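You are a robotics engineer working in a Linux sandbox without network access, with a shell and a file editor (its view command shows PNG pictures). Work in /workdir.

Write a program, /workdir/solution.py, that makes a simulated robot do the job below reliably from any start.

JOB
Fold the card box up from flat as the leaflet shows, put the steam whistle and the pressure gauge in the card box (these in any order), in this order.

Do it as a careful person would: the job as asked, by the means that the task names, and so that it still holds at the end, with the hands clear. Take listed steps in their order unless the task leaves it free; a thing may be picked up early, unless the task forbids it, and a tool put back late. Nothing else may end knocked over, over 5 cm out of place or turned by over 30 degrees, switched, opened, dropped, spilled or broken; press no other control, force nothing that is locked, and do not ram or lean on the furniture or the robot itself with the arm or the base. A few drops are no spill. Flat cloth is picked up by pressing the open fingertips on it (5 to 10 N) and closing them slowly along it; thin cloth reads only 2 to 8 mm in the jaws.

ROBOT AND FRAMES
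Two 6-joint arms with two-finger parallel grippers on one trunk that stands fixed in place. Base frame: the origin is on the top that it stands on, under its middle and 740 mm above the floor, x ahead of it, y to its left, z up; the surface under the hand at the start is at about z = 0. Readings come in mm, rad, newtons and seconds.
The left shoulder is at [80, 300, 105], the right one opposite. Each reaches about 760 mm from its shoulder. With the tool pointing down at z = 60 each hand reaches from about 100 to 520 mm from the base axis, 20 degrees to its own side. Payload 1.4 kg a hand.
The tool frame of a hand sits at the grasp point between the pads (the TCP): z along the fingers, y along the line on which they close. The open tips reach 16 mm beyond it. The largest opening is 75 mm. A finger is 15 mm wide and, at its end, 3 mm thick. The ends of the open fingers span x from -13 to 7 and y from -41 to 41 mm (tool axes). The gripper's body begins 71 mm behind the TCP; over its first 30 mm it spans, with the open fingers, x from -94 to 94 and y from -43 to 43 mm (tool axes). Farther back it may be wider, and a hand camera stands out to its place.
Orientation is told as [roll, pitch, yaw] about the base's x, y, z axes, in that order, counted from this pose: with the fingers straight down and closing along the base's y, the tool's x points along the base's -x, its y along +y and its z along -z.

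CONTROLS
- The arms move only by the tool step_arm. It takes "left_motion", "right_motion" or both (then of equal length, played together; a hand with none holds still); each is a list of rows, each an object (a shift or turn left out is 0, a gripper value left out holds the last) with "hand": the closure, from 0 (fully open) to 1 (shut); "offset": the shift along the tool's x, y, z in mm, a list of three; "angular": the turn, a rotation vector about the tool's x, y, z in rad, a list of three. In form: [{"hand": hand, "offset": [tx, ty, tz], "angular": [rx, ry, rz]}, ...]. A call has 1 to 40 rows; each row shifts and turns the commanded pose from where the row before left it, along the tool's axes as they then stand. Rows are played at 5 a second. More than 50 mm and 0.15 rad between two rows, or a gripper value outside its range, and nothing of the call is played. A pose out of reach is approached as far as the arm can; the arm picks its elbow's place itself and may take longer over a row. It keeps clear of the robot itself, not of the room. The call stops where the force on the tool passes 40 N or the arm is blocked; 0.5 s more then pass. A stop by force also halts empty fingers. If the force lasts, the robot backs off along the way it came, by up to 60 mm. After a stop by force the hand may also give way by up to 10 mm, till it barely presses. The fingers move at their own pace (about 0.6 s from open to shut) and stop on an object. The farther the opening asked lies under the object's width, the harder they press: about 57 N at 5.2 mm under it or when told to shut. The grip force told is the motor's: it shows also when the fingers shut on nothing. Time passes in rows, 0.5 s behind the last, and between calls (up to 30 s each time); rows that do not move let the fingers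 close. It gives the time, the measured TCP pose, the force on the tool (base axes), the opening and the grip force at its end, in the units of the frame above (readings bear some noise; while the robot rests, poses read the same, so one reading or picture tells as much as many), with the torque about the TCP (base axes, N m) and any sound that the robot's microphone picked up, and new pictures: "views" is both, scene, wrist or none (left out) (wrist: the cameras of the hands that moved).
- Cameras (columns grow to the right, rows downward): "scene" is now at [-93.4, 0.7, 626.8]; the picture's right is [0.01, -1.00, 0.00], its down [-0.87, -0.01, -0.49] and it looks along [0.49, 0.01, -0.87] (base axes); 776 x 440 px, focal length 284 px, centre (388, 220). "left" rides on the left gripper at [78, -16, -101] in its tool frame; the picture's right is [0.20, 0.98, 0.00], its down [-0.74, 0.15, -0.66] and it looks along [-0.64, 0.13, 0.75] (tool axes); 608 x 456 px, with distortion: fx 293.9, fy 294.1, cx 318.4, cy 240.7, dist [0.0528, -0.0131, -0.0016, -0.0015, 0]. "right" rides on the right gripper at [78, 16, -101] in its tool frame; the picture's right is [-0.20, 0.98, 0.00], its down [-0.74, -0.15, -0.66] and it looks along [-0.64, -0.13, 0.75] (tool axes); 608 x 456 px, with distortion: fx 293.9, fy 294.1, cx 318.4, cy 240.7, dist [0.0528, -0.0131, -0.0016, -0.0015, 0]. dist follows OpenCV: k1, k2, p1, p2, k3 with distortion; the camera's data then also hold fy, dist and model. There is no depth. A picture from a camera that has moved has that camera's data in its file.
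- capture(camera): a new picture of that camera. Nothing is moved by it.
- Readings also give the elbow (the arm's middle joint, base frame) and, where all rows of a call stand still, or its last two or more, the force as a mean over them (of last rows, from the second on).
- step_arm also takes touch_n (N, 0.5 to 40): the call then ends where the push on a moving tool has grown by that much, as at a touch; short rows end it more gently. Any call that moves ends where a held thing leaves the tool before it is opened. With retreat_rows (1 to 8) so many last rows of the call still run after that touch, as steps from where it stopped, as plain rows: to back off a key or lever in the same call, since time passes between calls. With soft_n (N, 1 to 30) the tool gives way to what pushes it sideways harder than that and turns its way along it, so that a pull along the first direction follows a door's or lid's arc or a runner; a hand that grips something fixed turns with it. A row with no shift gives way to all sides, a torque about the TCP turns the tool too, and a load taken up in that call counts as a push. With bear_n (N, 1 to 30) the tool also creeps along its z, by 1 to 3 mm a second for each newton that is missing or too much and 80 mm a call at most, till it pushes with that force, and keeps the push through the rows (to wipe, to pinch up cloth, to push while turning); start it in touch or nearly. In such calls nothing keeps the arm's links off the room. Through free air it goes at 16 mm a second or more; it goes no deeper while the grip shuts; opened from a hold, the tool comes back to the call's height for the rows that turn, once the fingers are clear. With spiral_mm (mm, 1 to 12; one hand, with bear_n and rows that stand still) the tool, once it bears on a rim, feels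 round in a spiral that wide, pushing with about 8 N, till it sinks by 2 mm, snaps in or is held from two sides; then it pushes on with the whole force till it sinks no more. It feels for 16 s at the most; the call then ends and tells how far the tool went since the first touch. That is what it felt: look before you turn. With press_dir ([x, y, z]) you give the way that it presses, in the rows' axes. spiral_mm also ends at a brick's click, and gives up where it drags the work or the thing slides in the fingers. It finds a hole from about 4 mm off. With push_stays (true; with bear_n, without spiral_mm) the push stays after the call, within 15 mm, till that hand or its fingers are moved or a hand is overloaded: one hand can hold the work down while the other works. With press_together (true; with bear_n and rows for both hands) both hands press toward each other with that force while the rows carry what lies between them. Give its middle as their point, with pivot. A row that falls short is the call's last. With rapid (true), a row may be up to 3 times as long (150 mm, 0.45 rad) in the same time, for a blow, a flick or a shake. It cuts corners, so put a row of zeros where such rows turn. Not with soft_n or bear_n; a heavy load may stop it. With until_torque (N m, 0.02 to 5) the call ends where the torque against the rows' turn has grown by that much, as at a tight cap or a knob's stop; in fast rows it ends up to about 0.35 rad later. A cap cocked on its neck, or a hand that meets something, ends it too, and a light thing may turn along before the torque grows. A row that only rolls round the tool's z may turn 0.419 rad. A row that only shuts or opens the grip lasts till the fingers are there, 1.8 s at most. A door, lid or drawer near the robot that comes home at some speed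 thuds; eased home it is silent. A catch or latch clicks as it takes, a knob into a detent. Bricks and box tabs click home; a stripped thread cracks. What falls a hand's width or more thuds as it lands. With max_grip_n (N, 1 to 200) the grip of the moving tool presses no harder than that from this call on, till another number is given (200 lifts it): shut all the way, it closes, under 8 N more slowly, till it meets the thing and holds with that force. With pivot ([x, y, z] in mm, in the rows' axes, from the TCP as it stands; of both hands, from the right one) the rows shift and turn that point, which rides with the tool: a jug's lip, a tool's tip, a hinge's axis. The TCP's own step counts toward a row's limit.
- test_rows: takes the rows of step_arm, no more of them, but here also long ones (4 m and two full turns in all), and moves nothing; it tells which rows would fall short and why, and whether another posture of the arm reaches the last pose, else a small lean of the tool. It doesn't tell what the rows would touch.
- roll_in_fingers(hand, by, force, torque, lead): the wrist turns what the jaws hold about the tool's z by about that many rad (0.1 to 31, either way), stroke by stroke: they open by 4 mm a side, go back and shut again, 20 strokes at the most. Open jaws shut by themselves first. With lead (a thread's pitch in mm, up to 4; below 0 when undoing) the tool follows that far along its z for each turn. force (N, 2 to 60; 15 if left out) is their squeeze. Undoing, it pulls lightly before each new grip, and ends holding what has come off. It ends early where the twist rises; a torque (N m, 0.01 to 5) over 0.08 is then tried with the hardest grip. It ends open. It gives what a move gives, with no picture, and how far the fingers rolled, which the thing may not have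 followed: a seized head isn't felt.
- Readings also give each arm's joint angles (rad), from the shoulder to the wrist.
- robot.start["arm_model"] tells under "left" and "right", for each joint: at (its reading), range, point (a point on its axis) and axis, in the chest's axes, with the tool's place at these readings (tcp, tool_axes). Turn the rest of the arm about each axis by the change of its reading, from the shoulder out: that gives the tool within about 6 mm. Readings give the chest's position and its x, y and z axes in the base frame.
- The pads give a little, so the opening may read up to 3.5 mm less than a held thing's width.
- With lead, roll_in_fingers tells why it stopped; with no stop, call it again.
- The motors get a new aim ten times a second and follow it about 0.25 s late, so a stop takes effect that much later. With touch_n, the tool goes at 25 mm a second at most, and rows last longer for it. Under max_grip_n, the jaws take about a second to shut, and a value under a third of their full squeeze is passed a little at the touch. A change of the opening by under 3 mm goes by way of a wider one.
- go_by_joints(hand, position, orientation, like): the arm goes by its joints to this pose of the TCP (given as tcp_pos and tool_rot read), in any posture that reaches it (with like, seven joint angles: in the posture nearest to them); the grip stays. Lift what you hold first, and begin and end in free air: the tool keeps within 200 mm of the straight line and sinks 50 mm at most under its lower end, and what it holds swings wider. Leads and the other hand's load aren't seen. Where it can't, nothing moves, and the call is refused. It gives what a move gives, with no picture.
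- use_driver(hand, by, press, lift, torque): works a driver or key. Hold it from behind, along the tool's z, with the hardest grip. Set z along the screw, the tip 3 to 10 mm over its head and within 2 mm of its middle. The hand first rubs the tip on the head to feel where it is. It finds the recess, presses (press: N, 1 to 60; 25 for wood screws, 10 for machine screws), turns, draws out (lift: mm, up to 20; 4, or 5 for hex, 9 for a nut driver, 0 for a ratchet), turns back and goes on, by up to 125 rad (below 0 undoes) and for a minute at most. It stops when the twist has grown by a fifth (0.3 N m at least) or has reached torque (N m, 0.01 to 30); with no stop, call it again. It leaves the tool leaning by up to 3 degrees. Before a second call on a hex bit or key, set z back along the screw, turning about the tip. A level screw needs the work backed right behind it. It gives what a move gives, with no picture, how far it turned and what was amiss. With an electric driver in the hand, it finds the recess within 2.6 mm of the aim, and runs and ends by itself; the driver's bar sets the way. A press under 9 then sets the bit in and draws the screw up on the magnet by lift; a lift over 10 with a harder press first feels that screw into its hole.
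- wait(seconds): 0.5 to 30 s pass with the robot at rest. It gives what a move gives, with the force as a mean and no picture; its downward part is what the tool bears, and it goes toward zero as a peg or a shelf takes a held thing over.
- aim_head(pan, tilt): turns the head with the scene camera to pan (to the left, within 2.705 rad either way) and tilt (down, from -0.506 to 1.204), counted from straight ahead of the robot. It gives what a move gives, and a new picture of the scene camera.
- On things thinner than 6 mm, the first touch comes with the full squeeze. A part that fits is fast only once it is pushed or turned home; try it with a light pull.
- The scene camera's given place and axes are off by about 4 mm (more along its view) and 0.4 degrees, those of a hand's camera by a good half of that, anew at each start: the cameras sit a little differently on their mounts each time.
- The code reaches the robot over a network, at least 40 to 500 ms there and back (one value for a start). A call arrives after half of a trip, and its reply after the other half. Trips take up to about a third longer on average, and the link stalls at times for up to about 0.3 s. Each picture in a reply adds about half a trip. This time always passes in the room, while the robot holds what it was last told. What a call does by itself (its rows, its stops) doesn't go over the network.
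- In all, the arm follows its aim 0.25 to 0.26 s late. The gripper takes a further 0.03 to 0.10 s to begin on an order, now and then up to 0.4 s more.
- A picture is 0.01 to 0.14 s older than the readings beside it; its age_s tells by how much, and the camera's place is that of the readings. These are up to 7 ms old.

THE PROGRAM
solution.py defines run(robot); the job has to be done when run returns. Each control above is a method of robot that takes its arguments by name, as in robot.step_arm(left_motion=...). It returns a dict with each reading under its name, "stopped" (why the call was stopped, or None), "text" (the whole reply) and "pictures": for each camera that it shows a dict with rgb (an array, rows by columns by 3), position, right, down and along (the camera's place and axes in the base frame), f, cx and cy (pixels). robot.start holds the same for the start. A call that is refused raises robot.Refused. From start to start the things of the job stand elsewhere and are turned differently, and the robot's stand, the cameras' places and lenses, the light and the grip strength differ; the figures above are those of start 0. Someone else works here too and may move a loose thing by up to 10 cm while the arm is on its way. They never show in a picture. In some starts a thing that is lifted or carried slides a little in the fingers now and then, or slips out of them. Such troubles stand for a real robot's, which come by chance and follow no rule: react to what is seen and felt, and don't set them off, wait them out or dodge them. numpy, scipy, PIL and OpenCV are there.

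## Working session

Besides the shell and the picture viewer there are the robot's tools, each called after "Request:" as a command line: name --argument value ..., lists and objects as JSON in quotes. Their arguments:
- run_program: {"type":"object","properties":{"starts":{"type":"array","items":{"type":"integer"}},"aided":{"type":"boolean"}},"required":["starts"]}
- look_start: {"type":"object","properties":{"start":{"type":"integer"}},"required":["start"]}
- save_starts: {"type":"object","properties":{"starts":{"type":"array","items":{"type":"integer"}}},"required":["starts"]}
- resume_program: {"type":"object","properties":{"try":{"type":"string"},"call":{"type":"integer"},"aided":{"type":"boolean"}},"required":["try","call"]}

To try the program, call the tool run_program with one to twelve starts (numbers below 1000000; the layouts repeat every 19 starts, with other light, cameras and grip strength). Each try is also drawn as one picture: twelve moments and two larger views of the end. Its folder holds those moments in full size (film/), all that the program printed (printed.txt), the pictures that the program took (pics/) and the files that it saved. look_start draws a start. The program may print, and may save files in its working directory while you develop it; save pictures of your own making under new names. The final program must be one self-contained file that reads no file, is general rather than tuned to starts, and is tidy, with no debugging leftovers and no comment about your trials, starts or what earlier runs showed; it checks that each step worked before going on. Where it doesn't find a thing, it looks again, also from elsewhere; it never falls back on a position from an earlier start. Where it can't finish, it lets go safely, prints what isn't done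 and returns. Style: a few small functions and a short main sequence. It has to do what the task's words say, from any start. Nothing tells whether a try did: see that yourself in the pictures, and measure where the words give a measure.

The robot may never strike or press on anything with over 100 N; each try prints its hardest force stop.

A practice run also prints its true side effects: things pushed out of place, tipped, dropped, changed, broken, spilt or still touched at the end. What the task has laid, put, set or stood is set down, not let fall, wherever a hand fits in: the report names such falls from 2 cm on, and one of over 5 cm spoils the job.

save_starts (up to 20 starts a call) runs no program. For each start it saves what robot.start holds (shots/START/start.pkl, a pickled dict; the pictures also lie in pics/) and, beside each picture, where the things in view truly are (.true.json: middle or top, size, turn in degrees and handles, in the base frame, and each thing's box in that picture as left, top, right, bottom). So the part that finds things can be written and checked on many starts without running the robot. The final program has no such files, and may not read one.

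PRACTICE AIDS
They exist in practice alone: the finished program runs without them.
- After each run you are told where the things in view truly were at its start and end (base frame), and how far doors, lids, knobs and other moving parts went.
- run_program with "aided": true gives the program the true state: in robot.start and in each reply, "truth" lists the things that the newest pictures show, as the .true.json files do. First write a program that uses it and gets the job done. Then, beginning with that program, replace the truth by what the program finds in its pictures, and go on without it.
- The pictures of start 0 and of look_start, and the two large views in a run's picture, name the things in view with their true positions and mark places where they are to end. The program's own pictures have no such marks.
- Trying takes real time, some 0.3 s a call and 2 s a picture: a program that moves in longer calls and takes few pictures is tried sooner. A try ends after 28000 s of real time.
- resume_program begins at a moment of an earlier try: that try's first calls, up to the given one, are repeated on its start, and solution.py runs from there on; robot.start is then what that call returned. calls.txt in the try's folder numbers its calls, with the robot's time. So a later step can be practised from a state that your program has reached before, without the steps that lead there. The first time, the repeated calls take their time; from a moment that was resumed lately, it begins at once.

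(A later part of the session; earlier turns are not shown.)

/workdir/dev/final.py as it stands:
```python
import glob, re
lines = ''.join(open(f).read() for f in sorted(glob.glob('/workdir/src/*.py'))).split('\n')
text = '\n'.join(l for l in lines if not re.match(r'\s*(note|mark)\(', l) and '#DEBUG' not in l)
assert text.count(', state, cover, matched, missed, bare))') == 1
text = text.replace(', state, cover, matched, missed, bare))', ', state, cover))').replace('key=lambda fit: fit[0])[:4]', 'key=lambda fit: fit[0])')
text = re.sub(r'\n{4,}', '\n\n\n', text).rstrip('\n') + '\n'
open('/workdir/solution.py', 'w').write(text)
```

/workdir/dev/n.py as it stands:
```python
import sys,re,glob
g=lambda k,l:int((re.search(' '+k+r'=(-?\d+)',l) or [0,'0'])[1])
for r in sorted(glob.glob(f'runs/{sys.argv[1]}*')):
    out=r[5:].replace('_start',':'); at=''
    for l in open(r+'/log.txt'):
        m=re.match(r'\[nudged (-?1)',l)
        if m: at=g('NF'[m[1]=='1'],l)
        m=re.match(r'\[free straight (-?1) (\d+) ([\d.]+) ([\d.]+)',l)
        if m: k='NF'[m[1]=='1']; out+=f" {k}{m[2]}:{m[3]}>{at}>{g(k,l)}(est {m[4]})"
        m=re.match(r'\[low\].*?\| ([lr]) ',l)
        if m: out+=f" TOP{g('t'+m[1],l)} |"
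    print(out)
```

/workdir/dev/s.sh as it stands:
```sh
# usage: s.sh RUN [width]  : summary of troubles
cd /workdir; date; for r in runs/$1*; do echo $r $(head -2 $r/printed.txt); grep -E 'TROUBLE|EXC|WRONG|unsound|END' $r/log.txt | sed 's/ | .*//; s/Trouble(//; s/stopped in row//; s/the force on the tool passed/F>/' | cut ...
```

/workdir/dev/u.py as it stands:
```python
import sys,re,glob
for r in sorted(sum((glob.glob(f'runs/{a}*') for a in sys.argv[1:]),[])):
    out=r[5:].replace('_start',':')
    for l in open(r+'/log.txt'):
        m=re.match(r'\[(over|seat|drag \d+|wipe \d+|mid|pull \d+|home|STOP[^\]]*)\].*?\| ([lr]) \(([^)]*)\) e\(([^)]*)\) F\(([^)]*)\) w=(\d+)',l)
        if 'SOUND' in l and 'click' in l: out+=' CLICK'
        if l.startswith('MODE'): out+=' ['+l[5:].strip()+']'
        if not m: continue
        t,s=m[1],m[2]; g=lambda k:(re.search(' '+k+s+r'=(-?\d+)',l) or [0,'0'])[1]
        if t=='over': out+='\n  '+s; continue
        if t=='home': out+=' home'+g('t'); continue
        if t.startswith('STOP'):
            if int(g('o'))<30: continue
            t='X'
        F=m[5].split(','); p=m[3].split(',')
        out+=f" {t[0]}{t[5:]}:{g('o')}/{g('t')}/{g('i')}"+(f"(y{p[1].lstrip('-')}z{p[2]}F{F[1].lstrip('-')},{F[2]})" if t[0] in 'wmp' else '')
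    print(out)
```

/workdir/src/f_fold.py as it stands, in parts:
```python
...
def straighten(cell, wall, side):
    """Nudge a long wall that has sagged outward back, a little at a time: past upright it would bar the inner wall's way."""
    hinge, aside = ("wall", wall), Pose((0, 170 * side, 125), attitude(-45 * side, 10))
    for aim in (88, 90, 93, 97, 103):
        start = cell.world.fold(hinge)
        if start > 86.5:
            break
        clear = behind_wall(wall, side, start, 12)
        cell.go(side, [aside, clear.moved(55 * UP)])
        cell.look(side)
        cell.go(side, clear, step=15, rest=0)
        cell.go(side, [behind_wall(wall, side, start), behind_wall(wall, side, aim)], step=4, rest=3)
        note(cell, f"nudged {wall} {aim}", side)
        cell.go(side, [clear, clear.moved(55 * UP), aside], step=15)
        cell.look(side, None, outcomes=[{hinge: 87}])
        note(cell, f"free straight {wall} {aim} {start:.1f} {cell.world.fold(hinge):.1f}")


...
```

Request:
run_program --starts '[137,62,51,156,39,141]' --aided true

```text
start 137: the program ran to its end; ended at 958 s after 519 calls; force stops 0; side effects: none; picture: runs/059_start137/film.png
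truly, at the start (base frame, mm): card box middle [265.0, -60.0, 2.0], turned -18.0 degrees; steam whistle middle [350.0, 212.0, 14.0], turned -61.0 degrees; card box inside top [267.0, -57.0, 3.0], turned -18.0 degrees; pressure gauge middle [383.0, -317.0, 12.0], turned 111.0 degrees; card box right front ear middle [351.0, -176.0, 2.0], turned to 0.0 degrees (shut 90.0, open 0.0); card box right inner wall middle [429.0, -113.0, 2.0], turned to 0.0 degrees (shut 90.0, open 0.0); card box right wall top middle [403.0, -105.0, 2.0], turned to 0.0 degrees (shut 90.0, open 0.0); card box right outer wall middle [377.0, -96.0, 2.0], turned to 0.0 degrees (shut 90.0, open 0.0); card box front wall middle [239.0, -142.0, 2.0], turned to 0.0 degrees (shut 90.0, open 0.0); card box right back ear middle [402.0, -16.0, 2.0], turned to 0.0 degrees (shut 90.0, open 0.0); box leaflet middle [568.0, -34.0, 133.0], turned -88.0 degrees; card box back wall middle [292.0, 21.0, 2.0], turned to 0.0 degrees (shut 90.0, open 0.0); card box left back ear middle [180.0, 56.0, 2.0], turned to 0.0 degrees (shut 90.0, open 0.0); card box left front ear middle [128.0, -105.0, 2.0], turned to 0.0 degrees (shut 90.0, open 0.0); card box left outer wall middle [154.0, -24.0, 2.0], turned to 0.0 degrees (shut 90.0, open 0.0); card box left wall top middle [128.0, -16.0, 2.0], turned to 0.0 degrees (shut 90.0, open 0.0)
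truly, at the end (base frame, mm): card box middle [254.0, -7.0, 1.0], turned -91.0 degrees; steam whistle middle [281.0, -5.0, 17.0], turned 179.0 degrees; card box inside top [258.0, -7.0, 3.0], turned -91.0 degrees; pressure gauge middle [235.0, 2.0, 14.0], turned 156.0 degrees; card box left wall top middle [256.0, 83.0, 49.0], turned to 93.3 degrees (shut 90.0, open 0.0); card box right wall top middle [252.0, -97.0, 49.0], turned to 92.6 degrees (shut 90.0, open 0.0); card box left outer wall middle [256.0, 86.0, 26.0], turned to 89.4 degrees (shut 90.0, open 0.0); card box right outer wall middle [252.0, -101.0, 26.0], turned to 89.4 degrees (shut 90.0, open 0.0); card box left inner wall middle [255.0, 79.0, 25.0], turned to 85.8 degrees (shut 90.0, open 0.0); card box right back ear middle [288.0, -98.0, 26.0], turned to 89.5 degrees (shut 90.0, open 0.0); card box right inner wall middle [252.0, -93.0, 26.0], turned to 86.5 degrees (shut 90.0, open 0.0); card box back wall middle [317.0, -8.0, 26.0], turned to 86.5 degrees (shut 90.0, open 0.0); card box front wall middle [192.0, -6.0, 26.0], turned to 88.2 degrees (shut 90.0, open 0.0); box leaflet middle [568.0, -34.0, 133.0], turned -88.0 degrees
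truly, parts that move: card box right front ear turns from 90 (shut) to 0 (open) degrees: 0 at the start, -68.4 to 153.8 on the way, 89.5 at the end; card box right inner wall turns from 90 (shut) to 0 (open) degrees: 0 at the start, 0 to 110.9 on the way, 86.5 at the end; card box right wall top turns from 90 (shut) to 0 (open) degrees: 0 at the start, -1.2 to 98.9 on the way, 92.6 at the end; card box right outer wall turns from 90 (shut) to 0 (open) degrees: 0 at the start, -0.2 to 90.6 on the way, 89.4 at the end; card box front wall turns from 90 (shut) to 0 (open) degrees: 0 at the start, 0 to 157.7 on the way, 88.2 at the end; card box right back ear turns from 90 (shut) to 0 (open) degrees: 0 at the start, -78.8 to 160 on the way, 89.5 at the end; card box back wall turns from 90 (shut) to 0 (open) degrees: 0 at the start, -0.1 to 161.4 on the way, 86.5 at the end; card box left back ear turns from 90 (shut) to 0 (open) degrees: 0 at the start, -78.8 to 157.1 on the way, 89.5 at the end

start 62: the program ran to its end; ended at 900 s after 436 calls; force stops 0; side effects: none; picture: runs/059_start62/film.png
truly, at the start (base frame, mm): card box middle [319.0, 90.0, 2.0], turned -61.0 degrees; steam whistle middle [224.0, 328.0, 14.0], turned 126.0 degrees; card box inside top [322.0, 92.0, 3.0], turned -61.0 degrees; pressure gauge middle [380.0, -356.0, 12.0], turned -128.0 degrees; card box left back ear middle [336.0, 233.0, 2.0], turned to 0.0 degrees (shut 90.0, open 0.0); card box back wall middle [394.0, 132.0, 2.0], turned to 0.0 degrees (shut 90.0, open 0.0); card box left wall top middle [249.0, 217.0, 2.0], turned to 0.0 degrees (shut 90.0, open 0.0); card box left outer wall middle [262.0, 193.0, 2.0], turned to 0.0 degrees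 (shut 90.0, open 0.0); card box left inner wall middle [236.0, 241.0, 2.0], turned to 0.0 degrees (shut 90.0, open 0.0); card box right inner wall middle [401.0, -60.0, 2.0], turned to 0.0 degrees (shut 90.0, open 0.0); card box left front ear middle [188.0, 152.0, 2.0], turned to 0.0 degrees (shut 90.0, open 0.0); card box right wall top middle [389.0, -37.0, 2.0], turned to 0.0 degrees (shut 90.0, open 0.0); card box right front ear middle [301.0, -53.0, 2.0], turned to 0.0 degrees (shut 90.0, open 0.0); card box right back ear middle [449.0, 29.0, 2.0], turned to 0.0 degrees (shut 90.0, open 0.0); card box right outer wall middle [375.0, -13.0, 2.0], turned to 0.0 degrees (shut 90.0, open 0.0); card box front wall middle [244.0, 49.0, 2.0], turned to 0.0 degrees (shut 90.0, open 0.0)
truly, at the end (base frame, mm): card box middle [251.0, -5.0, 1.0], turned -88.0 degrees; steam whistle middle [222.0, 0.0, 17.0], turned 2.0 degrees; card box inside top [255.0, -5.0, 3.0], turned -88.0 degrees; pressure gauge middle [273.0, -12.0, 14.0], turned -16.0 degrees; card box right wall top middle [253.0, -95.0, 49.0], turned to 92.9 degrees (shut 90.0, open 0.0); card box right outer wall middle [253.0, -98.0, 26.0], turned to 89.4 degrees (shut 90.0, open 0.0); card box left wall top middle [248.0, 85.0, 49.0], turned to 93.3 degrees (shut 90.0, open 0.0); card box right inner wall middle [253.0, -91.0, 26.0], turned to 86.2 degrees (shut 90.0, open 0.0); card box left outer wall middle [248.0, 89.0, 26.0], turned to 89.4 degrees (shut 90.0, open 0.0); card box left inner wall middle [248.0, 81.0, 25.0], turned to 85.8 degrees (shut 90.0, open 0.0); card box back wall middle [313.0, -3.0, 26.0], turned to 88.4 degrees (shut 90.0, open 0.0); card box front wall middle [188.0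, -7.0, 26.0], turned to 86.2 degrees (shut 90.0, open 0.0); box leaflet middle [582.0, 9.0, 133.0], turned -79.0 degrees; brass bonnet middle [205.0, 705.0, 39.0], turned 90.0 degrees
truly, parts that move: card box left back ear turns from 90 (shut) to 0 (open) degrees: 0 at the start, -72.9 to 163.5 on the way, 89.5 at the end; card box back wall turns from 90 (shut) to 0 (open) degrees: 0 at the start, 0 to 159.9 on the way, 88.4 at the end; card box left wall top turns from 90 (shut) to 0 (open) degrees: 0 at the start, 0 to 98.2 on the way, 93.3 at the end; card box left outer wall turns from 90 (shut) to 0 (open) degrees: 0 at the start, -0.2 to 90.9 on the way, 89.4 at the end; card box left inner wall turns from 90 (shut) to 0 (open) degrees: 0 at the start, -0.1 to 111.3 on the way, 85.8 at the end; card box right inner wall turns from 90 (shut) to 0 (open) degrees: 0 at the start, 0 to 111.4 on the way, 86.2 at the end; card box left front ear turns from 90 (shut) to 0 (open) degrees: 0 at the start, -78.9 to 167.1 on the way, 89.5 at the end; card box right wall top turns from 90 (shut) to 0 (open) degrees: 0 at the start, -0.4 to 98.3 on the way, 92.9 at the end

start 51: the program ran to its end; ended at 966 s after 499 calls; force stops 0; side effects: none; picture: runs/059_start51/film.png
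truly, at the start (base frame, mm): card box middle [237.0, 11.0, 2.0], turned 97.0 degrees; steam whistle middle [372.0, 417.0, 14.0], turned 135.0 degrees; card box inside top [234.0, 11.0, 3.0], turned 97.0 degrees; pressure gauge middle [183.0, -227.0, 12.0], turned -135.0 degrees; card box right front ear middle [306.0, 138.0, 2.0], turned to 0.0 degrees (shut 90.0, open 0.0); card box left inner wall middle [260.0, -159.0, 2.0], turned to 0.0 degrees (shut 90.0, open 0.0); box leaflet middle [587.0, 146.0, 133.0], turned -80.0 degrees; card box left front ear middle [336.0, -94.0, 2.0], turned to 0.0 degrees (shut 90.0, open 0.0); card box right inner wall middle [215.0, 181.0, 2.0], turned to 0.0 degrees (shut 90.0, open 0.0); card box left wall top middle [256.0, -133.0, 2.0], turned to 0.0 degrees (shut 90.0, open 0.0); card box right wall top middle [219.0, 155.0, 2.0], turned to 0.0 degrees (shut 90.0, open 0.0); card box left outer wall middle [253.0, -105.0, 2.0], turned to 0.0 degrees (shut 90.0, open 0.0); card box right outer wall middle [222.0, 128.0, 2.0], turned to 0.0 degrees (shut 90.0, open 0.0); card box front wall middle [322.0, 22.0, 2.0], turned to 0.0 degrees (shut 90.0, open 0.0); card box left back ear middle [169.0, -116.0, 2.0], turned to 0.0 degrees (shut 90.0, open 0.0); card box right back ear middle [139.0, 116.0, 2.0], turned to 0.0 degrees (shut 90.0, open 0.0)
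truly, at the end (base frame, mm): card box middle [263.0, -4.0, 1.0], turned 89.0 degrees; steam whistle middle [238.0, 2.0, 17.0], turned -1.0 degrees; card box inside top [259.0, -4.0, 3.0], turned 89.0 degrees; pressure gauge middle [291.0, 3.0, 14.0], turned 157.0 degrees; card box left wall top middle [261.0, -94.0, 49.0], turned to 90.5 degrees (shut 90.0, open 0.0); card box left outer wall middle [261.0, -97.0, 26.0], turned to 89.4 degrees (shut 90.0, open 0.0); card box right wall top middle [265.0, 86.0, 49.0], turned to 93.0 degrees (shut 90.0, open 0.0); card box left inner wall middle [261.0, -90.0, 26.0], turned to 88.7 degrees (shut 90.0, open 0.0); card box right outer wall middle [266.0, 90.0, 26.0], turned to 89.4 degrees (shut 90.0, open 0.0); card box right front ear middle [302.0, 85.0, 26.0], turned to 89.5 degrees (shut 90.0, open 0.0); card box left back ear middle [225.0, -93.0, 26.0], turned to 89.5 degrees (shut 90.0, open 0.0); card box right inner wall middle [265.0, 83.0, 26.0], turned to 86.2 degrees (shut 90.0, open 0.0); card box front wall middle [326.0, -5.0, 26.0], turned to 86.1 degrees (shut 90.0, open 0.0); card box back wall middle [200.0, -2.0, 26.0], turned to 86.2 degrees (shut 90.0, open 0.0); box leaflet middle [587.0, 146.0, 133.0], turned -80.0 degrees
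truly, parts that move: card box right front ear turns from 90 (shut) to 0 (open) degrees: 0 at the start, -78.9 to 164.9 on the way, 89.5 at the end; card box left inner wall turns from 90 (shut) to 0 (open) degrees: 0 at the start, 0 to 110.9 on the way, 88.7 at the end; card box left front ear turns from 90 (shut) to 0 (open) degrees: 0 at the start, -78.9 to 162.3 on the way, 89.5 at the end; card box right inner wall turns from 90 (shut) to 0 (open) degrees: 0 at the start, 0 to 111.6 on the way, 86.2 at the end; card box left wall top turns from 90 (shut) to 0 (open) degrees: 0 at the start, -0.7 to 98.1 on the way, 90.5 at the end; card box right wall top turns from 90 (shut) to 0 (open) degrees: 0 at the start, -0.2 to 97.8 on the way, 93 at the end; card box left outer wall turns from 90 (shut) to 0 (open) degrees: 0 at the start, -0.2 to 90.6 on the way, 89.4 at the end; card box right outer wall turns from 90 (shut) to 0 (open) degrees: 0 at the start, -0.2 to 91.2 on the way, 89.4 at the end

start 156: the program ran to its end; ended at 879 s after 559 calls; force stops 2, the hardest at 40 N; side effects: none; picture: runs/059_start156/film.png
truly, at the start (base frame, mm): card box middle [265.0, -60.0, 2.0], turned -18.0 degrees; steam whistle middle [350.0, 212.0, 14.0], turned -61.0 degrees; card box inside top [267.0, -57.0, 3.0], turned -18.0 degrees; pressure gauge middle [383.0, -317.0, 12.0], turned 111.0 degrees; card box right front ear middle [351.0, -176.0, 2.0], turned to 0.0 degrees (shut 90.0, open 0.0); card box right inner wall middle [429.0, -113.0, 2.0], turned to 0.0 degrees (shut 90.0, open 0.0); card box right wall top middle [403.0, -105.0, 2.0], turned to 0.0 degrees (shut 90.0, open 0.0); card box right outer wall middle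 [377.0, -96.0, 2.0], turned to 0.0 degrees (shut 90.0, open 0.0); card box front wall middle [239.0, -142.0, 2.0], turned to 0.0 degrees (shut 90.0, open 0.0); card box right back ear middle [402.0, -16.0, 2.0], turned to 0.0 degrees (shut 90.0, open 0.0); box leaflet middle [568.0, -34.0, 133.0], turned -88.0 degrees; card box back wall middle [292.0, 21.0, 2.0], turned to 0.0 degrees (shut 90.0, open 0.0); card box left back ear middle [180.0, 56.0, 2.0], turned to 0.0 degrees (shut 90.0, open 0.0); card box left front ear middle [128.0, -105.0, 2.0], turned to 0.0 degrees (shut 90.0, open 0.0); card box left outer wall middle [154.0, -24.0, 2.0], turned to 0.0 degrees (shut 90.0, open 0.0); card box left wall top middle [128.0, -16.0, 2.0], turned to 0.0 degrees (shut 90.0, open 0.0)
truly, at the end (base frame, mm): card box middle [251.0, 0.0, 1.0], turned -92.0 degrees; steam whistle middle [226.0, 0.0, 17.0], turned 177.0 degrees; card box inside top [255.0, -1.0, 3.0], turned -92.0 degrees; pressure gauge middle [282.0, 7.0, 14.0], turned 157.0 degrees; card box left wall top middle [255.0, 90.0, 49.0], turned to 93.4 degrees (shut 90.0, open 0.0); card box left back ear middle [291.0, 88.0, 26.0], turned to 89.5 degrees (shut 90.0, open 0.0); card box left outer wall middle [255.0, 93.0, 26.0], turned to 89.4 degrees (shut 90.0, open 0.0); card box left inner wall middle [255.0, 86.0, 25.0], turned to 85.8 degrees (shut 90.0, open 0.0); card box right wall top middle [247.0, -91.0, 49.0], turned to 93.6 degrees (shut 90.0, open 0.0); card box right outer wall middle [247.0, -94.0, 26.0], turned to 89.4 degrees (shut 90.0, open 0.0); card box right inner wall middle [248.0, -87.0, 25.0], turned to 85.6 degrees (shut 90.0, open 0.0); card box right front ear middle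 [212.0, -89.0, 25.0], turned to 89.5 degrees (shut 90.0, open 0.0); card box back wall middle [314.0, -3.0, 26.0], turned to 87.1 degrees (shut 90.0, open 0.0); card box front wall middle [189.0, 2.0, 26.0], turned to 87.3 degrees (shut 90.0, open 0.0); box leaflet middle [568.0, -34.0, 133.0], turned -88.0 degrees
truly, parts that move: card box right front ear turns from 90 (shut) to 0 (open) degrees: 0 at the start, -78.8 to 157 on the way, 89.5 at the end; card box right inner wall turns from 90 (shut) to 0 (open) degrees: 0 at the start, -0.3 to 108.3 on the way, 85.6 at the end; card box right wall top turns from 90 (shut) to 0 (open) degrees: 0 at the start, -0.5 to 98.6 on the way, 93.6 at the end; card box right outer wall turns from 90 (shut) to 0 (open) degrees: 0 at the start, -0.2 to 90.6 on the way, 89.4 at the end; card box front wall turns from 90 (shut) to 0 (open) degrees: 0 at the start, 0 to 161.1 on the way, 87.3 at the end; card box right back ear turns from 90 (shut) to 0 (open) degrees: 0 at the start, -78.9 to 157.5 on the way, 89.5 at the end; card box back wall turns from 90 (shut) to 0 (open) degrees: 0 at the start, -0.1 to 161.2 on the way, 87.1 at the end; card box left back ear turns from 90 (shut) to 0 (open) degrees: 0 at the start, -78.9 to 163.5 on the way, 89.5 at the end

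start 39: the program ran to its end; ended at 1038 s after 517 calls; force stops 1, the hardest at 40 N; side effects: none; picture: runs/059_start39/film.png
truly, at the start (base frame, mm): card box middle [372.0, -99.0, 2.0], turned -112.0 degrees; steam whistle middle [199.0, 165.0, 14.0], turned 126.0 degrees; card box inside top [376.0, -101.0, 3.0], turned -112.0 degrees; pressure gauge middle [307.0, -394.0, 12.0], turned 142.0 degrees; card box right back ear middle [407.0, -239.0, 2.0], turned to 0.0 degrees (shut 90.0, open 0.0); card box right inner wall middle [308.0, -259.0, 2.0], turned to 0.0 degrees (shut 90.0, open 0.0); card box right wall top middle [318.0, -234.0, 2.0], turned to 0.0 degrees (shut 90.0, open 0.0); card box right outer wall middle [328.0, -208.0, 2.0], turned to 0.0 degrees (shut 90.0, open 0.0); card box back wall middle [452.0, -131.0, 2.0], turned to -0.0 degrees (shut 90.0, open 0.0); card box right front ear middle [250.0, -176.0, 2.0], turned to 0.0 degrees (shut 90.0, open 0.0); card box left inner wall middle [436.0, 60.0, 2.0], turned to 0.0 degrees (shut 90.0, open 0.0); card box front wall middle [293.0, -67.0, 2.0], turned to 0.0 degrees (shut 90.0, open 0.0); card box left wall top middle [426.0, 35.0, 2.0], turned to 0.0 degrees (shut 90.0, open 0.0); card box left front ear middle [337.0, 41.0, 2.0], turned to 0.0 degrees (shut 90.0, open 0.0); box leaflet middle [609.0, -69.0, 133.0], turned -95.0 degrees; card box left outer wall middle [416.0, 10.0, 2.0], turned to 0.0 degrees (shut 90.0, open 0.0)
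truly, at the end (base frame, mm): card box middle [254.0, -4.0, 1.0], turned -92.0 degrees; steam whistle middle [281.0, 0.0, 17.0], turned -2.0 degrees; card box inside top [258.0, -4.0, 3.0], turned -92.0 degrees; pressure gauge middle [236.0, 4.0, 14.0], turned 154.0 degrees; card box right wall top middle [251.0, -94.0, 49.0], turned to 93.5 degrees (shut 90.0, open 0.0); card box left wall top middle [257.0, 86.0, 49.0], turned to 92.7 degrees (shut 90.0, open 0.0); card box right back ear middle [287.0, -95.0, 25.0], turned to 89.5 degrees (shut 90.0, open 0.0); card box right outer wall middle [251.0, -97.0, 26.0], turned to 89.4 degrees (shut 90.0, open 0.0); card box left outer wall middle [257.0, 90.0, 26.0], turned to 89.4 degrees (shut 90.0, open 0.0); card box right inner wall middle [251.0, -90.0, 25.0], turned to 85.7 degrees (shut 90.0, open 0.0); card box left inner wall middle [257.0, 82.0, 26.0], turned to 86.4 degrees (shut 90.0, open 0.0); card box back wall middle [316.0, -6.0, 26.0], turned to 87.9 degrees (shut 90.0, open 0.0); card box front wall middle [191.0, -2.0, 26.0], turned to 86.9 degrees (shut 90.0, open 0.0); box leaflet middle [609.0, -69.0, 133.0], turned -95.0 degrees
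truly, parts that move: card box right back ear turns from 90 (shut) to 0 (open) degrees: 0 at the start, -77.7 to 159.1 on the way, 89.5 at the end; card box right inner wall turns from 90 (shut) to 0 (open) degrees: 0 at the start, -0.5 to 111.4 on the way, 85.7 at the end; card box right wall top turns from 90 (shut) to 0 (open) degrees: 0 at the start, -0.2 to 98.4 on the way, 93.5 at the end; card box right outer wall turns from 90 (shut) to 0 (open) degrees: 0 at the start, -0.2 to 90.6 on the way, 89.4 at the end; card box back wall turns from 90 (shut) to 0 (open) degrees: -0 at the start, -0 to 160.8 on the way, 87.9 at the end; card box right front ear turns from 90 (shut) to 0 (open) degrees: 0 at the start, -78.9 to 159.3 on the way, 89.5 at the end; card box left inner wall turns from 90 (shut) to 0 (open) degrees: 0 at the start, -0.2 to 110.8 on the way, 86.4 at the end; card box front wall turns from 90 (shut) to 0 (open) degrees: 0 at the start, 0 to 161 on the way, 86.9 at the end

start 141: the program ran to its end; ended at 779 s after 468 calls; force stops 1, the hardest at 40 N; side effects: none; picture: runs/059_start141/film.png
truly, at the start (base frame, mm): card box middle [213.0, -106.0, 2.0], turned -117.0 degrees; steam whistle middle [232.0, 162.0, 14.0], turned 166.0 degrees; card box inside top [216.0, -108.0, 3.0], turned -117.0 degrees; pressure gauge middle [388.0, -283.0, 12.0], turned 112.0 degrees; card box right back ear middle [236.0, -248.0, 2.0], turned to 0.0 degrees (shut 90.0, open 0.0); card box back wall middle [289.0, -144.0, 2.0], turned to 0.0 degrees (shut 90.0, open 0.0); card box right outer wall middle [160.0, -211.0, 2.0], turned to 0.0 degrees (shut 90.0, open 0.0); card box right wall top middle [148.0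, -235.0, 2.0], turned to 0.0 degrees (shut 90.0, open 0.0); card box left back ear middle [340.0, -39.0, 2.0], turned to 0.0 degrees (shut 90.0, open 0.0); card box right inner wall middle [136.0, -259.0, 2.0], turned to 0.0 degrees (shut 90.0, open 0.0); card box left inner wall middle [290.0, 48.0, 2.0], turned to 0.0 degrees (shut 90.0, open 0.0); card box left wall top middle [278.0, 24.0, 2.0], turned to 0.0 degrees (shut 90.0, open 0.0); box leaflet middle [578.0, 8.0, 133.0], turned -90.0 degrees; card box left outer wall middle [265.0, -1.0, 2.0], turned to 0.0 degrees (shut 90.0, open 0.0); card box left front ear middle [190.0, 36.0, 2.0], turned to 0.0 degrees (shut 90.0, open 0.0); card box right front ear middle [85.0, -172.0, 2.0], turned to 0.0 degrees (shut 90.0, open 0.0)
truly, at the end (base frame, mm): card box middle [261.0, 0.0, 1.0], turned -92.0 degrees; steam whistle middle [236.0, 1.0, 17.0], turned 178.0 degrees; card box inside top [265.0, -1.0, 3.0], turned -92.0 degrees; pressure gauge middle [290.0, 7.0, 14.0], turned 156.0 degrees; card box right wall top middle [258.0, -91.0, 49.0], turned to 93.5 degrees (shut 90.0, open 0.0); card box left wall top middle [264.0, 90.0, 49.0], turned to 93.3 degrees (shut 90.0, open 0.0); card box right outer wall middle [258.0, -94.0, 26.0], turned to 89.4 degrees (shut 90.0, open 0.0); card box right inner wall middle [258.0, -87.0, 25.0], turned to 85.6 degrees (shut 90.0, open 0.0); card box left outer wall middle [264.0, 93.0, 26.0], turned to 89.4 degrees (shut 90.0, open 0.0); card box left back ear middle [300.0, 89.0, 26.0], turned to 89.5 degrees (shut 90.0, open 0.0); card box right front ear middle [222.0, -90.0, 26.0], turned to 89.5 degrees (shut 90.0, open 0.0); card box left inner wall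 middle [264.0, 86.0, 25.0], turned to 85.8 degrees (shut 90.0, open 0.0); card box back wall middle [324.0, -2.0, 26.0], turned to 86.7 degrees (shut 90.0, open 0.0); card box front wall middle [198.0, 1.0, 26.0], turned to 86.1 degrees (shut 90.0, open 0.0); box leaflet middle [578.0, 8.0, 133.0], turned -90.0 degrees; brass bonnet middle [155.0, 705.0, 39.0], turned 90.0 degrees
truly, parts that move: card box right back ear turns from 90 (shut) to 0 (open) degrees: 0 at the start, -74.4 to 160.3 on the way, 89.5 at the end; card box back wall turns from 90 (shut) to 0 (open) degrees: 0 at the start, 0 to 160.2 on the way, 86.7 at the end; card box right outer wall turns from 90 (shut) to 0 (open) degrees: 0 at the start, -0.2 to 90.6 on the way, 89.4 at the end; card box right wall top turns from 90 (shut) to 0 (open) degrees: 0 at the start, -0.1 to 98.3 on the way, 93.5 at the end; card box left back ear turns from 90 (shut) to 0 (open) degrees: 0 at the start, -74.4 to 164.2 on the way, 89.5 at the end; card box right inner wall turns from 90 (shut) to 0 (open) degrees: 0 at the start, 0 to 110.8 on the way, 85.6 at the end; card box left inner wall turns from 90 (shut) to 0 (open) degrees: 0 at the start, 0 to 110 on the way, 85.8 at the end; card box left wall top turns from 90 (shut) to 0 (open) degrees: 0 at the start, -0.2 to 98.6 on the way, 93.3 at the end
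```

```bash
cd /workdir; python3 dev/n.py 059; python3 dev/u.py 059 | cut -c1-170; sh dev/s.sh 059 110 6
```

```text
059:137 N88:83.2>84>84(est 83.7) N90:83.7>86>86(est 85.9) N93:85.9>88>88(est 87.8) F88:85.0>86>86(est 85.8) F90:85.8>86>87(est 86.7) TOP98 | F88:86.5>86>86(est 86.7) TOP99 |
059:141 N88:83.3>85>85(est 86.3) N90:86.3>86>86(est 86.7) F88:82.1>85>85(est 85.5) F90:85.5>87>87(est 87.0) TOP98 | TOP98 |
059:156 N88:82.3>86>86(est 86.1) N90:86.1>88>88(est 87.3) F88:83.6>86>86(est 86.3) F90:86.3>87>87(est 87.4) TOP98 | TOP98 |
059:39 N88:86.5>85>85(est 86.2) N90:86.2>87>87(est 87.3) F88:84.9>85>85(est 85.3) F90:85.3>86>86(est 85.5) F93:85.5>88>88(est 87.7) TOP99 | TOP98 |
059:51 N88:85.5>86>86(est 87.9) F88:82.8>84>84(est 84.7) F90:84.7>86>86(est 86.6) TOP97 | N88:85.8>86>86(est 86.4) N90:86.4>86>86(est 86.1) N93:86.1>86>86(est 86.6) TOP98 |
059:62 N88:86.0>86>86(est 87.1) F88:83.0>83>83(est 83.7) F90:83.7>85>85(est 85.4) F93:85.4>88>89(est 88.9) TOP98 | TOP98 |
059:137
  l s:90/69/111 d10:90/70/110 CLICK w12:90/80/100(y100z3F11,11) home95
  r s:90/69/111 d10:91/72/108 CLICK w12:90/81/100(y101z5F11,14) home94
059:141
  l s:90/70/110 d10:91/73/108 CLICK w12:90/82/99(y96z3F10,12) home95
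  r s:90/69/111 d10:90/72/108 CLICK w12:90/82/99(y100z2F10,11) home95
059:156
  l s:91/69/111 d10:91/69/111 CLICK w12:90/80/100(y101z3F10,13) home95
  r s:91/72/108 CLICK d10:90/80/100 home95 X:89/93/86
059:39
  l s:90/69/111 d10:90/70/110 CLICK w12:90/81/99(y100z3F10,12) home94
  r s:90/69/111 d10:90/70/110 CLICK w12:90/81/100(y97z1F11,10) home95
059:51
  l s:90/68/112 d10:90/71/110 CLICK w12:90/81/100(y98z3F11,12) home95
  r s:90/69/111 d10:90/71/109 CLICK w12:90/81/99(y99z2F11,13) home92
059:62
  l s:90/69/111 d10:90/70/110 CLICK w12:90/81/99(y99z3F10,12) home95
  r s:90/69/111 d10:90/70/110 CLICK w12:90/81/100(y98z3F10,13) home94
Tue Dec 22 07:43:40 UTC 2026
runs/059_start137
[free END] 957s #519
runs/059_start141
[TROUBLE ' 3 (right hand): F> i <lambda>>raise_wall>fork] 182s #118
[free END] 779s #468
runs/059_start156
[TROUBLE ' 12 (right hand): F>  <lambda>>raise_wall>fork] 160s #116
[TROUBLE ' 3 (right hand): F> i <lambda>>raise_wall>fork] 193s #142
  WRONG #346 enl est 56 true 89 [-16, -32, -30, -30, 0, -28]
  WRONG #348 enl est 56 true 89 [0, -32, -21, -12, -12, -12]
[TROUBLE ' 10 (left hand): the held thing left the tool;  travel>move>play] 769s #481
[TROUBLE ' 10 (left hand): the held thing left the tool;  carry>travel>move] 773s #484
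runs/059_start39
[TROUBLE ' 3 (right hand): F> i <lambda>>raise_wall>fork] 205s #107
[free END] 1038s #517
runs/059_start51
[free END] 965s #499
runs/059_start62
  unsound #87 1 [(47, 108, 0)]
[free END] 899s #436
```

```bash
cd /workdir; ls runs | tail -3; awk '/MARK folded/{p=1} p' runs/059_start156/log.txt | sed -E 's/ (N|F|e[nf][lr]|[oti][lr])=[-0-9]+//g; s/\.0\b//g' | cut -c1-200
```

```text
059_start39
059_start51
059_start62
MARK folded 465 743s
[find istle [0.75] [306. 348.] 92] 743s #466 | box=251,0,2,-92,0 W=316,338,14,-91,0 G=383,-317,12,111,0
[plan 20 left h-90 p0 g75 [284.6   7.6   0. ]] 743s #468 | box=251,0,2,-92,0 W=316,338,14,-91,0 G=383,-317,12,111,0
[find istle [0.81] [297. 357.] 272] 751s #471 | box=251,0,2,-92,0 W=316,338,14,-91,0 G=383,-317,12,111,0
[find istle [0.87] [299. 357.] 272] 754s #473 | box=251,0,2,-92,0 W=316,338,14,-91,0 G=383,-317,12,111,0
[felt 2.1 at 6] 761s #478 | l (42,348,-1) e(1,-1,8) F(1,-1,8) w=75 | box=251,0,2,-92,0 W=316,338,14,-91,0 G=383,-317,12,111,0
[gripped] 765s #479 | l (43,347,3) e(1,-2,1) F(0,0,-0) w=27 | box=251,0,2,-92,0 W=316,339,14,-92,0 G=383,-317,12,111,0
[STOP stopped in row 10 (left hand): the held thing left the tool; the comma] 769s #481 | l (37,214,65) e(11,214,-7) F(1,-1,-0) w=0 | box=251,0,2,-92,0 W=316,304,14,-99,60 G=383,-317,12,111,0
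[TROUBLE Trouble('stopped in row 10 (left hand): the held thing left the tool;  travel>move>play] 769s #481 | box=251,0,2,-92,0 W=316,304,14,-99,60 G=383,-317,12,111,0
[TROUBLE Trouble('stopped in row 10 (left hand): the held thing left the tool;  carry>travel>move] 773s #484 | box=251,0,2,-92,0 W=316,304,14,-99,60 G=383,-317,12,111,0
[find istle [0.83] [309. 315.] 84] 779s #489 | box=251,0,2,-92,0 W=316,304,14,-99,60 G=383,-317,12,111,0
[plan 36 left h-90 p0 g75 [232.3   8.8   0. ]] 779s #491 | box=251,0,2,-92,0 W=316,304,14,-99,60 G=383,-317,12,111,0
[find istle [0.81] [304. 323.] 84] 787s #494 | box=251,0,2,-92,0 W=316,304,14,-99,60 G=383,-317,12,111,0
[find istle [0.87] [301. 322.] 264] 790s #496 | box=251,0,2,-92,0 W=316,304,14,-99,60 G=383,-317,12,111,0
[felt 0 at 6] 796s #500 | l (45,313,0) e(1,1,6) F(0,-1,8) w=75 | box=251,0,2,-92,0 W=316,304,14,-99,60 G=383,-317,12,111,0
[gripped] 800s #501 | l (44,313,2) e(-0,1,-0) F(1,0,-0) w=28 | box=251,0,2,-92,0 W=316,306,14,-98,60 G=383,-317,12,111,0
[carried] 806s #503 | l (-26,0,69) e(-0,0,-3) F(-1,1,-2) w=28 | box=251,0,2,-92,0 W=225,1,78,179,60 G=383,-317,12,111,0
[felt -2.3 at 11] 816s #513 | l (-25,-0,3) e(1,-0,9) F(-2,0,6) w=28 | box=251,0,1,-92,0 W=226,0,17,177,59 G=383,-317,12,111,0
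[set down] 821s #515 | l (-24,1,73) e(2,1,1) F(0,-0,-0) w=75 | box=251,0,1,-92,0 W=226,0,17,177,60 G=383,-317,12,111,0
[find istle [0.63, 0.23] [233.   8.] 180] 821s #519 | box=251,0,1,-92,0 W=226,0,17,177,60 G=383,-317,12,111,0
MARK packed 519 821s
[find gauge [0.68] [ 398. -305.] 114] 821s #520 | box=251,0,1,-92,0 W=226,0,17,177,60 G=383,-317,12,111,0
[plan 23 right h-130 p28 g75 [283.3   9.    2.7]] 821s #528 | box=251,0,1,-92,0 W=226,0,17,177,60 G=383,-317,12,111,0
[find gauge [0.81] [ 391. -298.] 110] 836s #531 | box=251,0,1,-92,0 W=226,0,17,177,60 G=383,-317,12,111,0
[find gauge [0.82] [ 393. -301.] 109] 839s #533 | box=251,0,1,-92,0 W=226,0,17,177,60 G=383,-317,12,111,0
[felt 4.1 at 6] 844s #535 | r (140,-313,1) e(-1,0,10) F(-5,-1,12) w=75 | box=251,0,1,-92,0 W=226,0,17,177,60 G=383,-317,12,111,0
[gripped] 847s #536 | r (139,-313,2) e(-1,0,-0) F(0,1,0) w=50 | box=251,0,1,-92,0 W=226,0,17,177,60 G=382,-318,12,111,0
[carried] 854s #538 | r (30,-1,68) e(-2,-4,-4) F(-2,-3,-2) w=50 | box=251,0,1,-92,0 W=226,0,17,177,60 G=283,3,70,156,2
[felt 6.4 at 6] 865s #550 | r (32,5,11) e(-0,2,12) F(-3,-1,9) w=50 | box=251,0,1,-92,0 W=226,0,17,177,60 G=283,8,14,157,0
[set down] 870s #552 | r (30,5,82) e(-2,2,1) F(-1,-0,-0) w=75 | box=251,0,1,-92,0 W=226,0,17,177,60 G=282,7,14,157,0
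[find gauge [0.7, 0.14] [284.   9.] 163] 870s #556 | box=251,0,1,-92,0 W=226,0,17,177,60 G=282,7,14,157,0
MARK packed 556 870s
[free END] 879s #559 | box=251,0,1,-92,0 W=226,0,17,177,60 G=282,7,14,157,0 ERR efl:-9 il:+11 ir:+7
```

View /workdir/runs/059_start156/film.png

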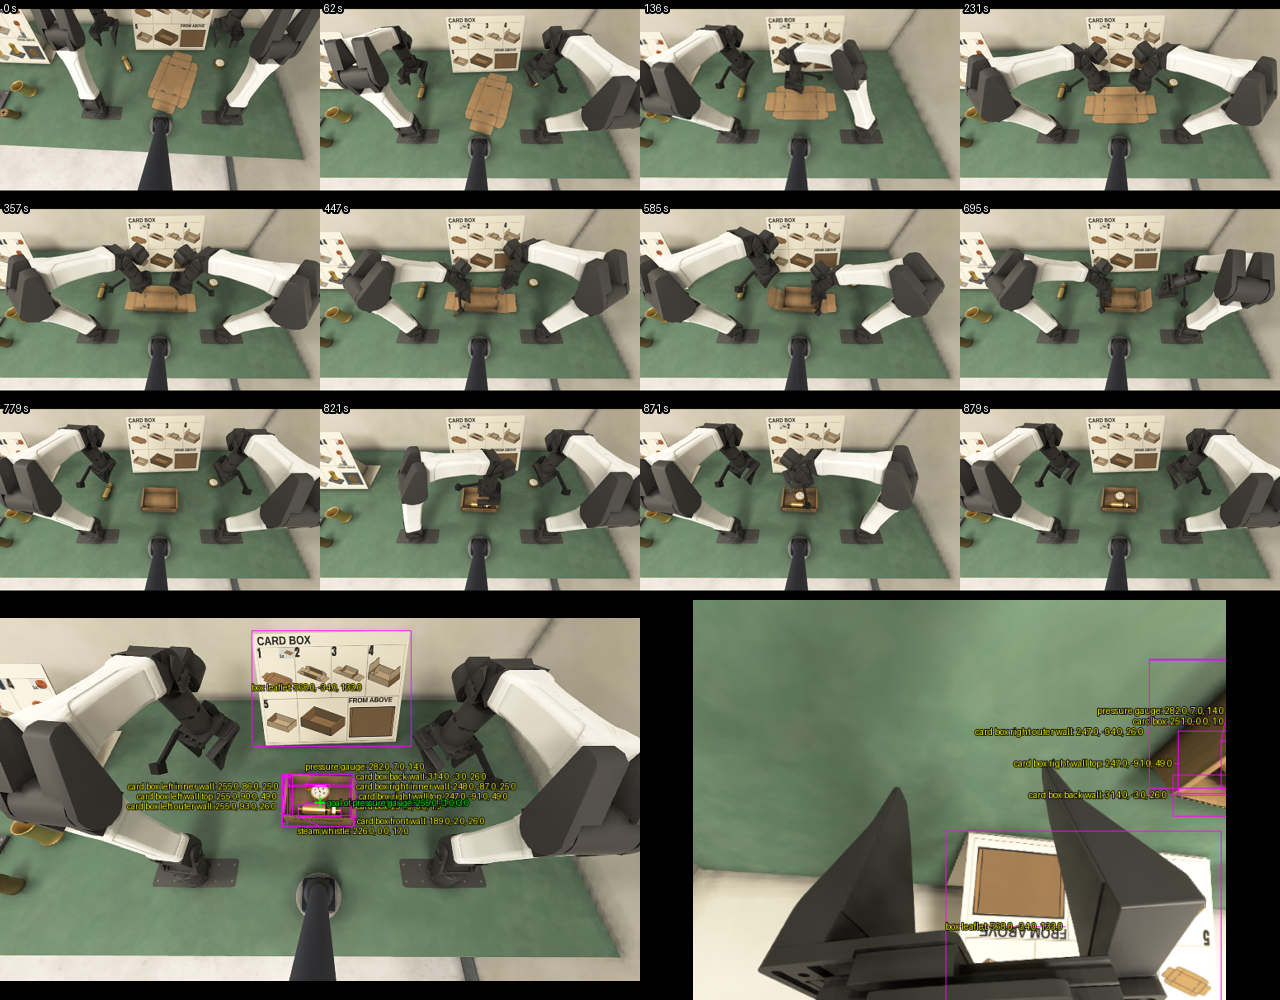

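```bash
cd /workdir; sed -i 's/for aim in (88, 90, 93, 97, 103):/for aim in (91, 93, 95, 98, 103):/; s/if start > 86.5:/if start > 87.5:/; s/outcomes=\[{hinge: 87}\]/outcomes=[{hinge: 88}]/' src/f_fold.py; python3 dev/final.py; python3 -m py_compile solution.py; python3 -m pyflakes solution.py; cp solution.py dev/final_v2.py; diff dev/final_v1.py solution.py; grep -nE "note\(|mark\(|open\(|pickle|truth" solution.py; ls runs | sed 's/.*start//' | sort -n | uniq | tail -32 | tr '\n' ' '
```

```text
1233,1242c1233,1245
<     """Nudge a long wall that has sagged outward back to upright."""
<     hinge = "wall", wall
<     start = min(cell.world.fold(hinge), 85)
<     clear = behind_wall(wall, side, start, 12)
<     cell.go(side, [Pose((0, 170 * side, 125), attitude(-45 * side, 10)), clear.moved(55 * UP)])
<     cell.look(side)
<     cell.go(side, clear, step=15, rest=0)
<     cell.go(side, [behind_wall(wall, side, start), behind_wall(wall, side, 97, 0, 2)], step=5, rest=3)
<     cell.go(side, [clear, clear.moved(55 * UP)], step=15)
<     cell.look(side, outcomes=[{hinge: 89}])
---
>     """Nudge a long wall that has sagged outward back, a little at a time: past upright it would bar the inner wall's way."""
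>     hinge, aside = ("wall", wall), Pose((0, 170 * side, 125), attitude(-45 * side, 10))
>     for aim in (91, 93, 95, 98, 103):
>         start = cell.world.fold(hinge)
>         if start > 87.5:
>             break
>         clear = behind_wall(wall, side, start, 12)
>         cell.go(side, [aside, clear.moved(55 * UP)])
>         cell.look(side)
>         cell.go(side, clear, step=15, rest=0)
>         cell.go(side, [behind_wall(wall, side, start), behind_wall(wall, side, aim)], step=4, rest=3)
>         cell.go(side, [clear, clear.moved(55 * UP), aside], step=15)
>         cell.look(side, None, outcomes=[{hinge: 88}])
1356,1357c1359
<             if cell.world.fold(("wall", wall)) < 88.5:
<                 straighten(cell, wall, side)
---
>             straighten(cell, wall, side)
75 76 77 78 79 100 101 102 103 104 105 106 107 108 109 110 111 112 113 114 115 116 117 118 137 141 156 2119 3120 4121 5122 6123 
python3.13: No module named pyflakes
```

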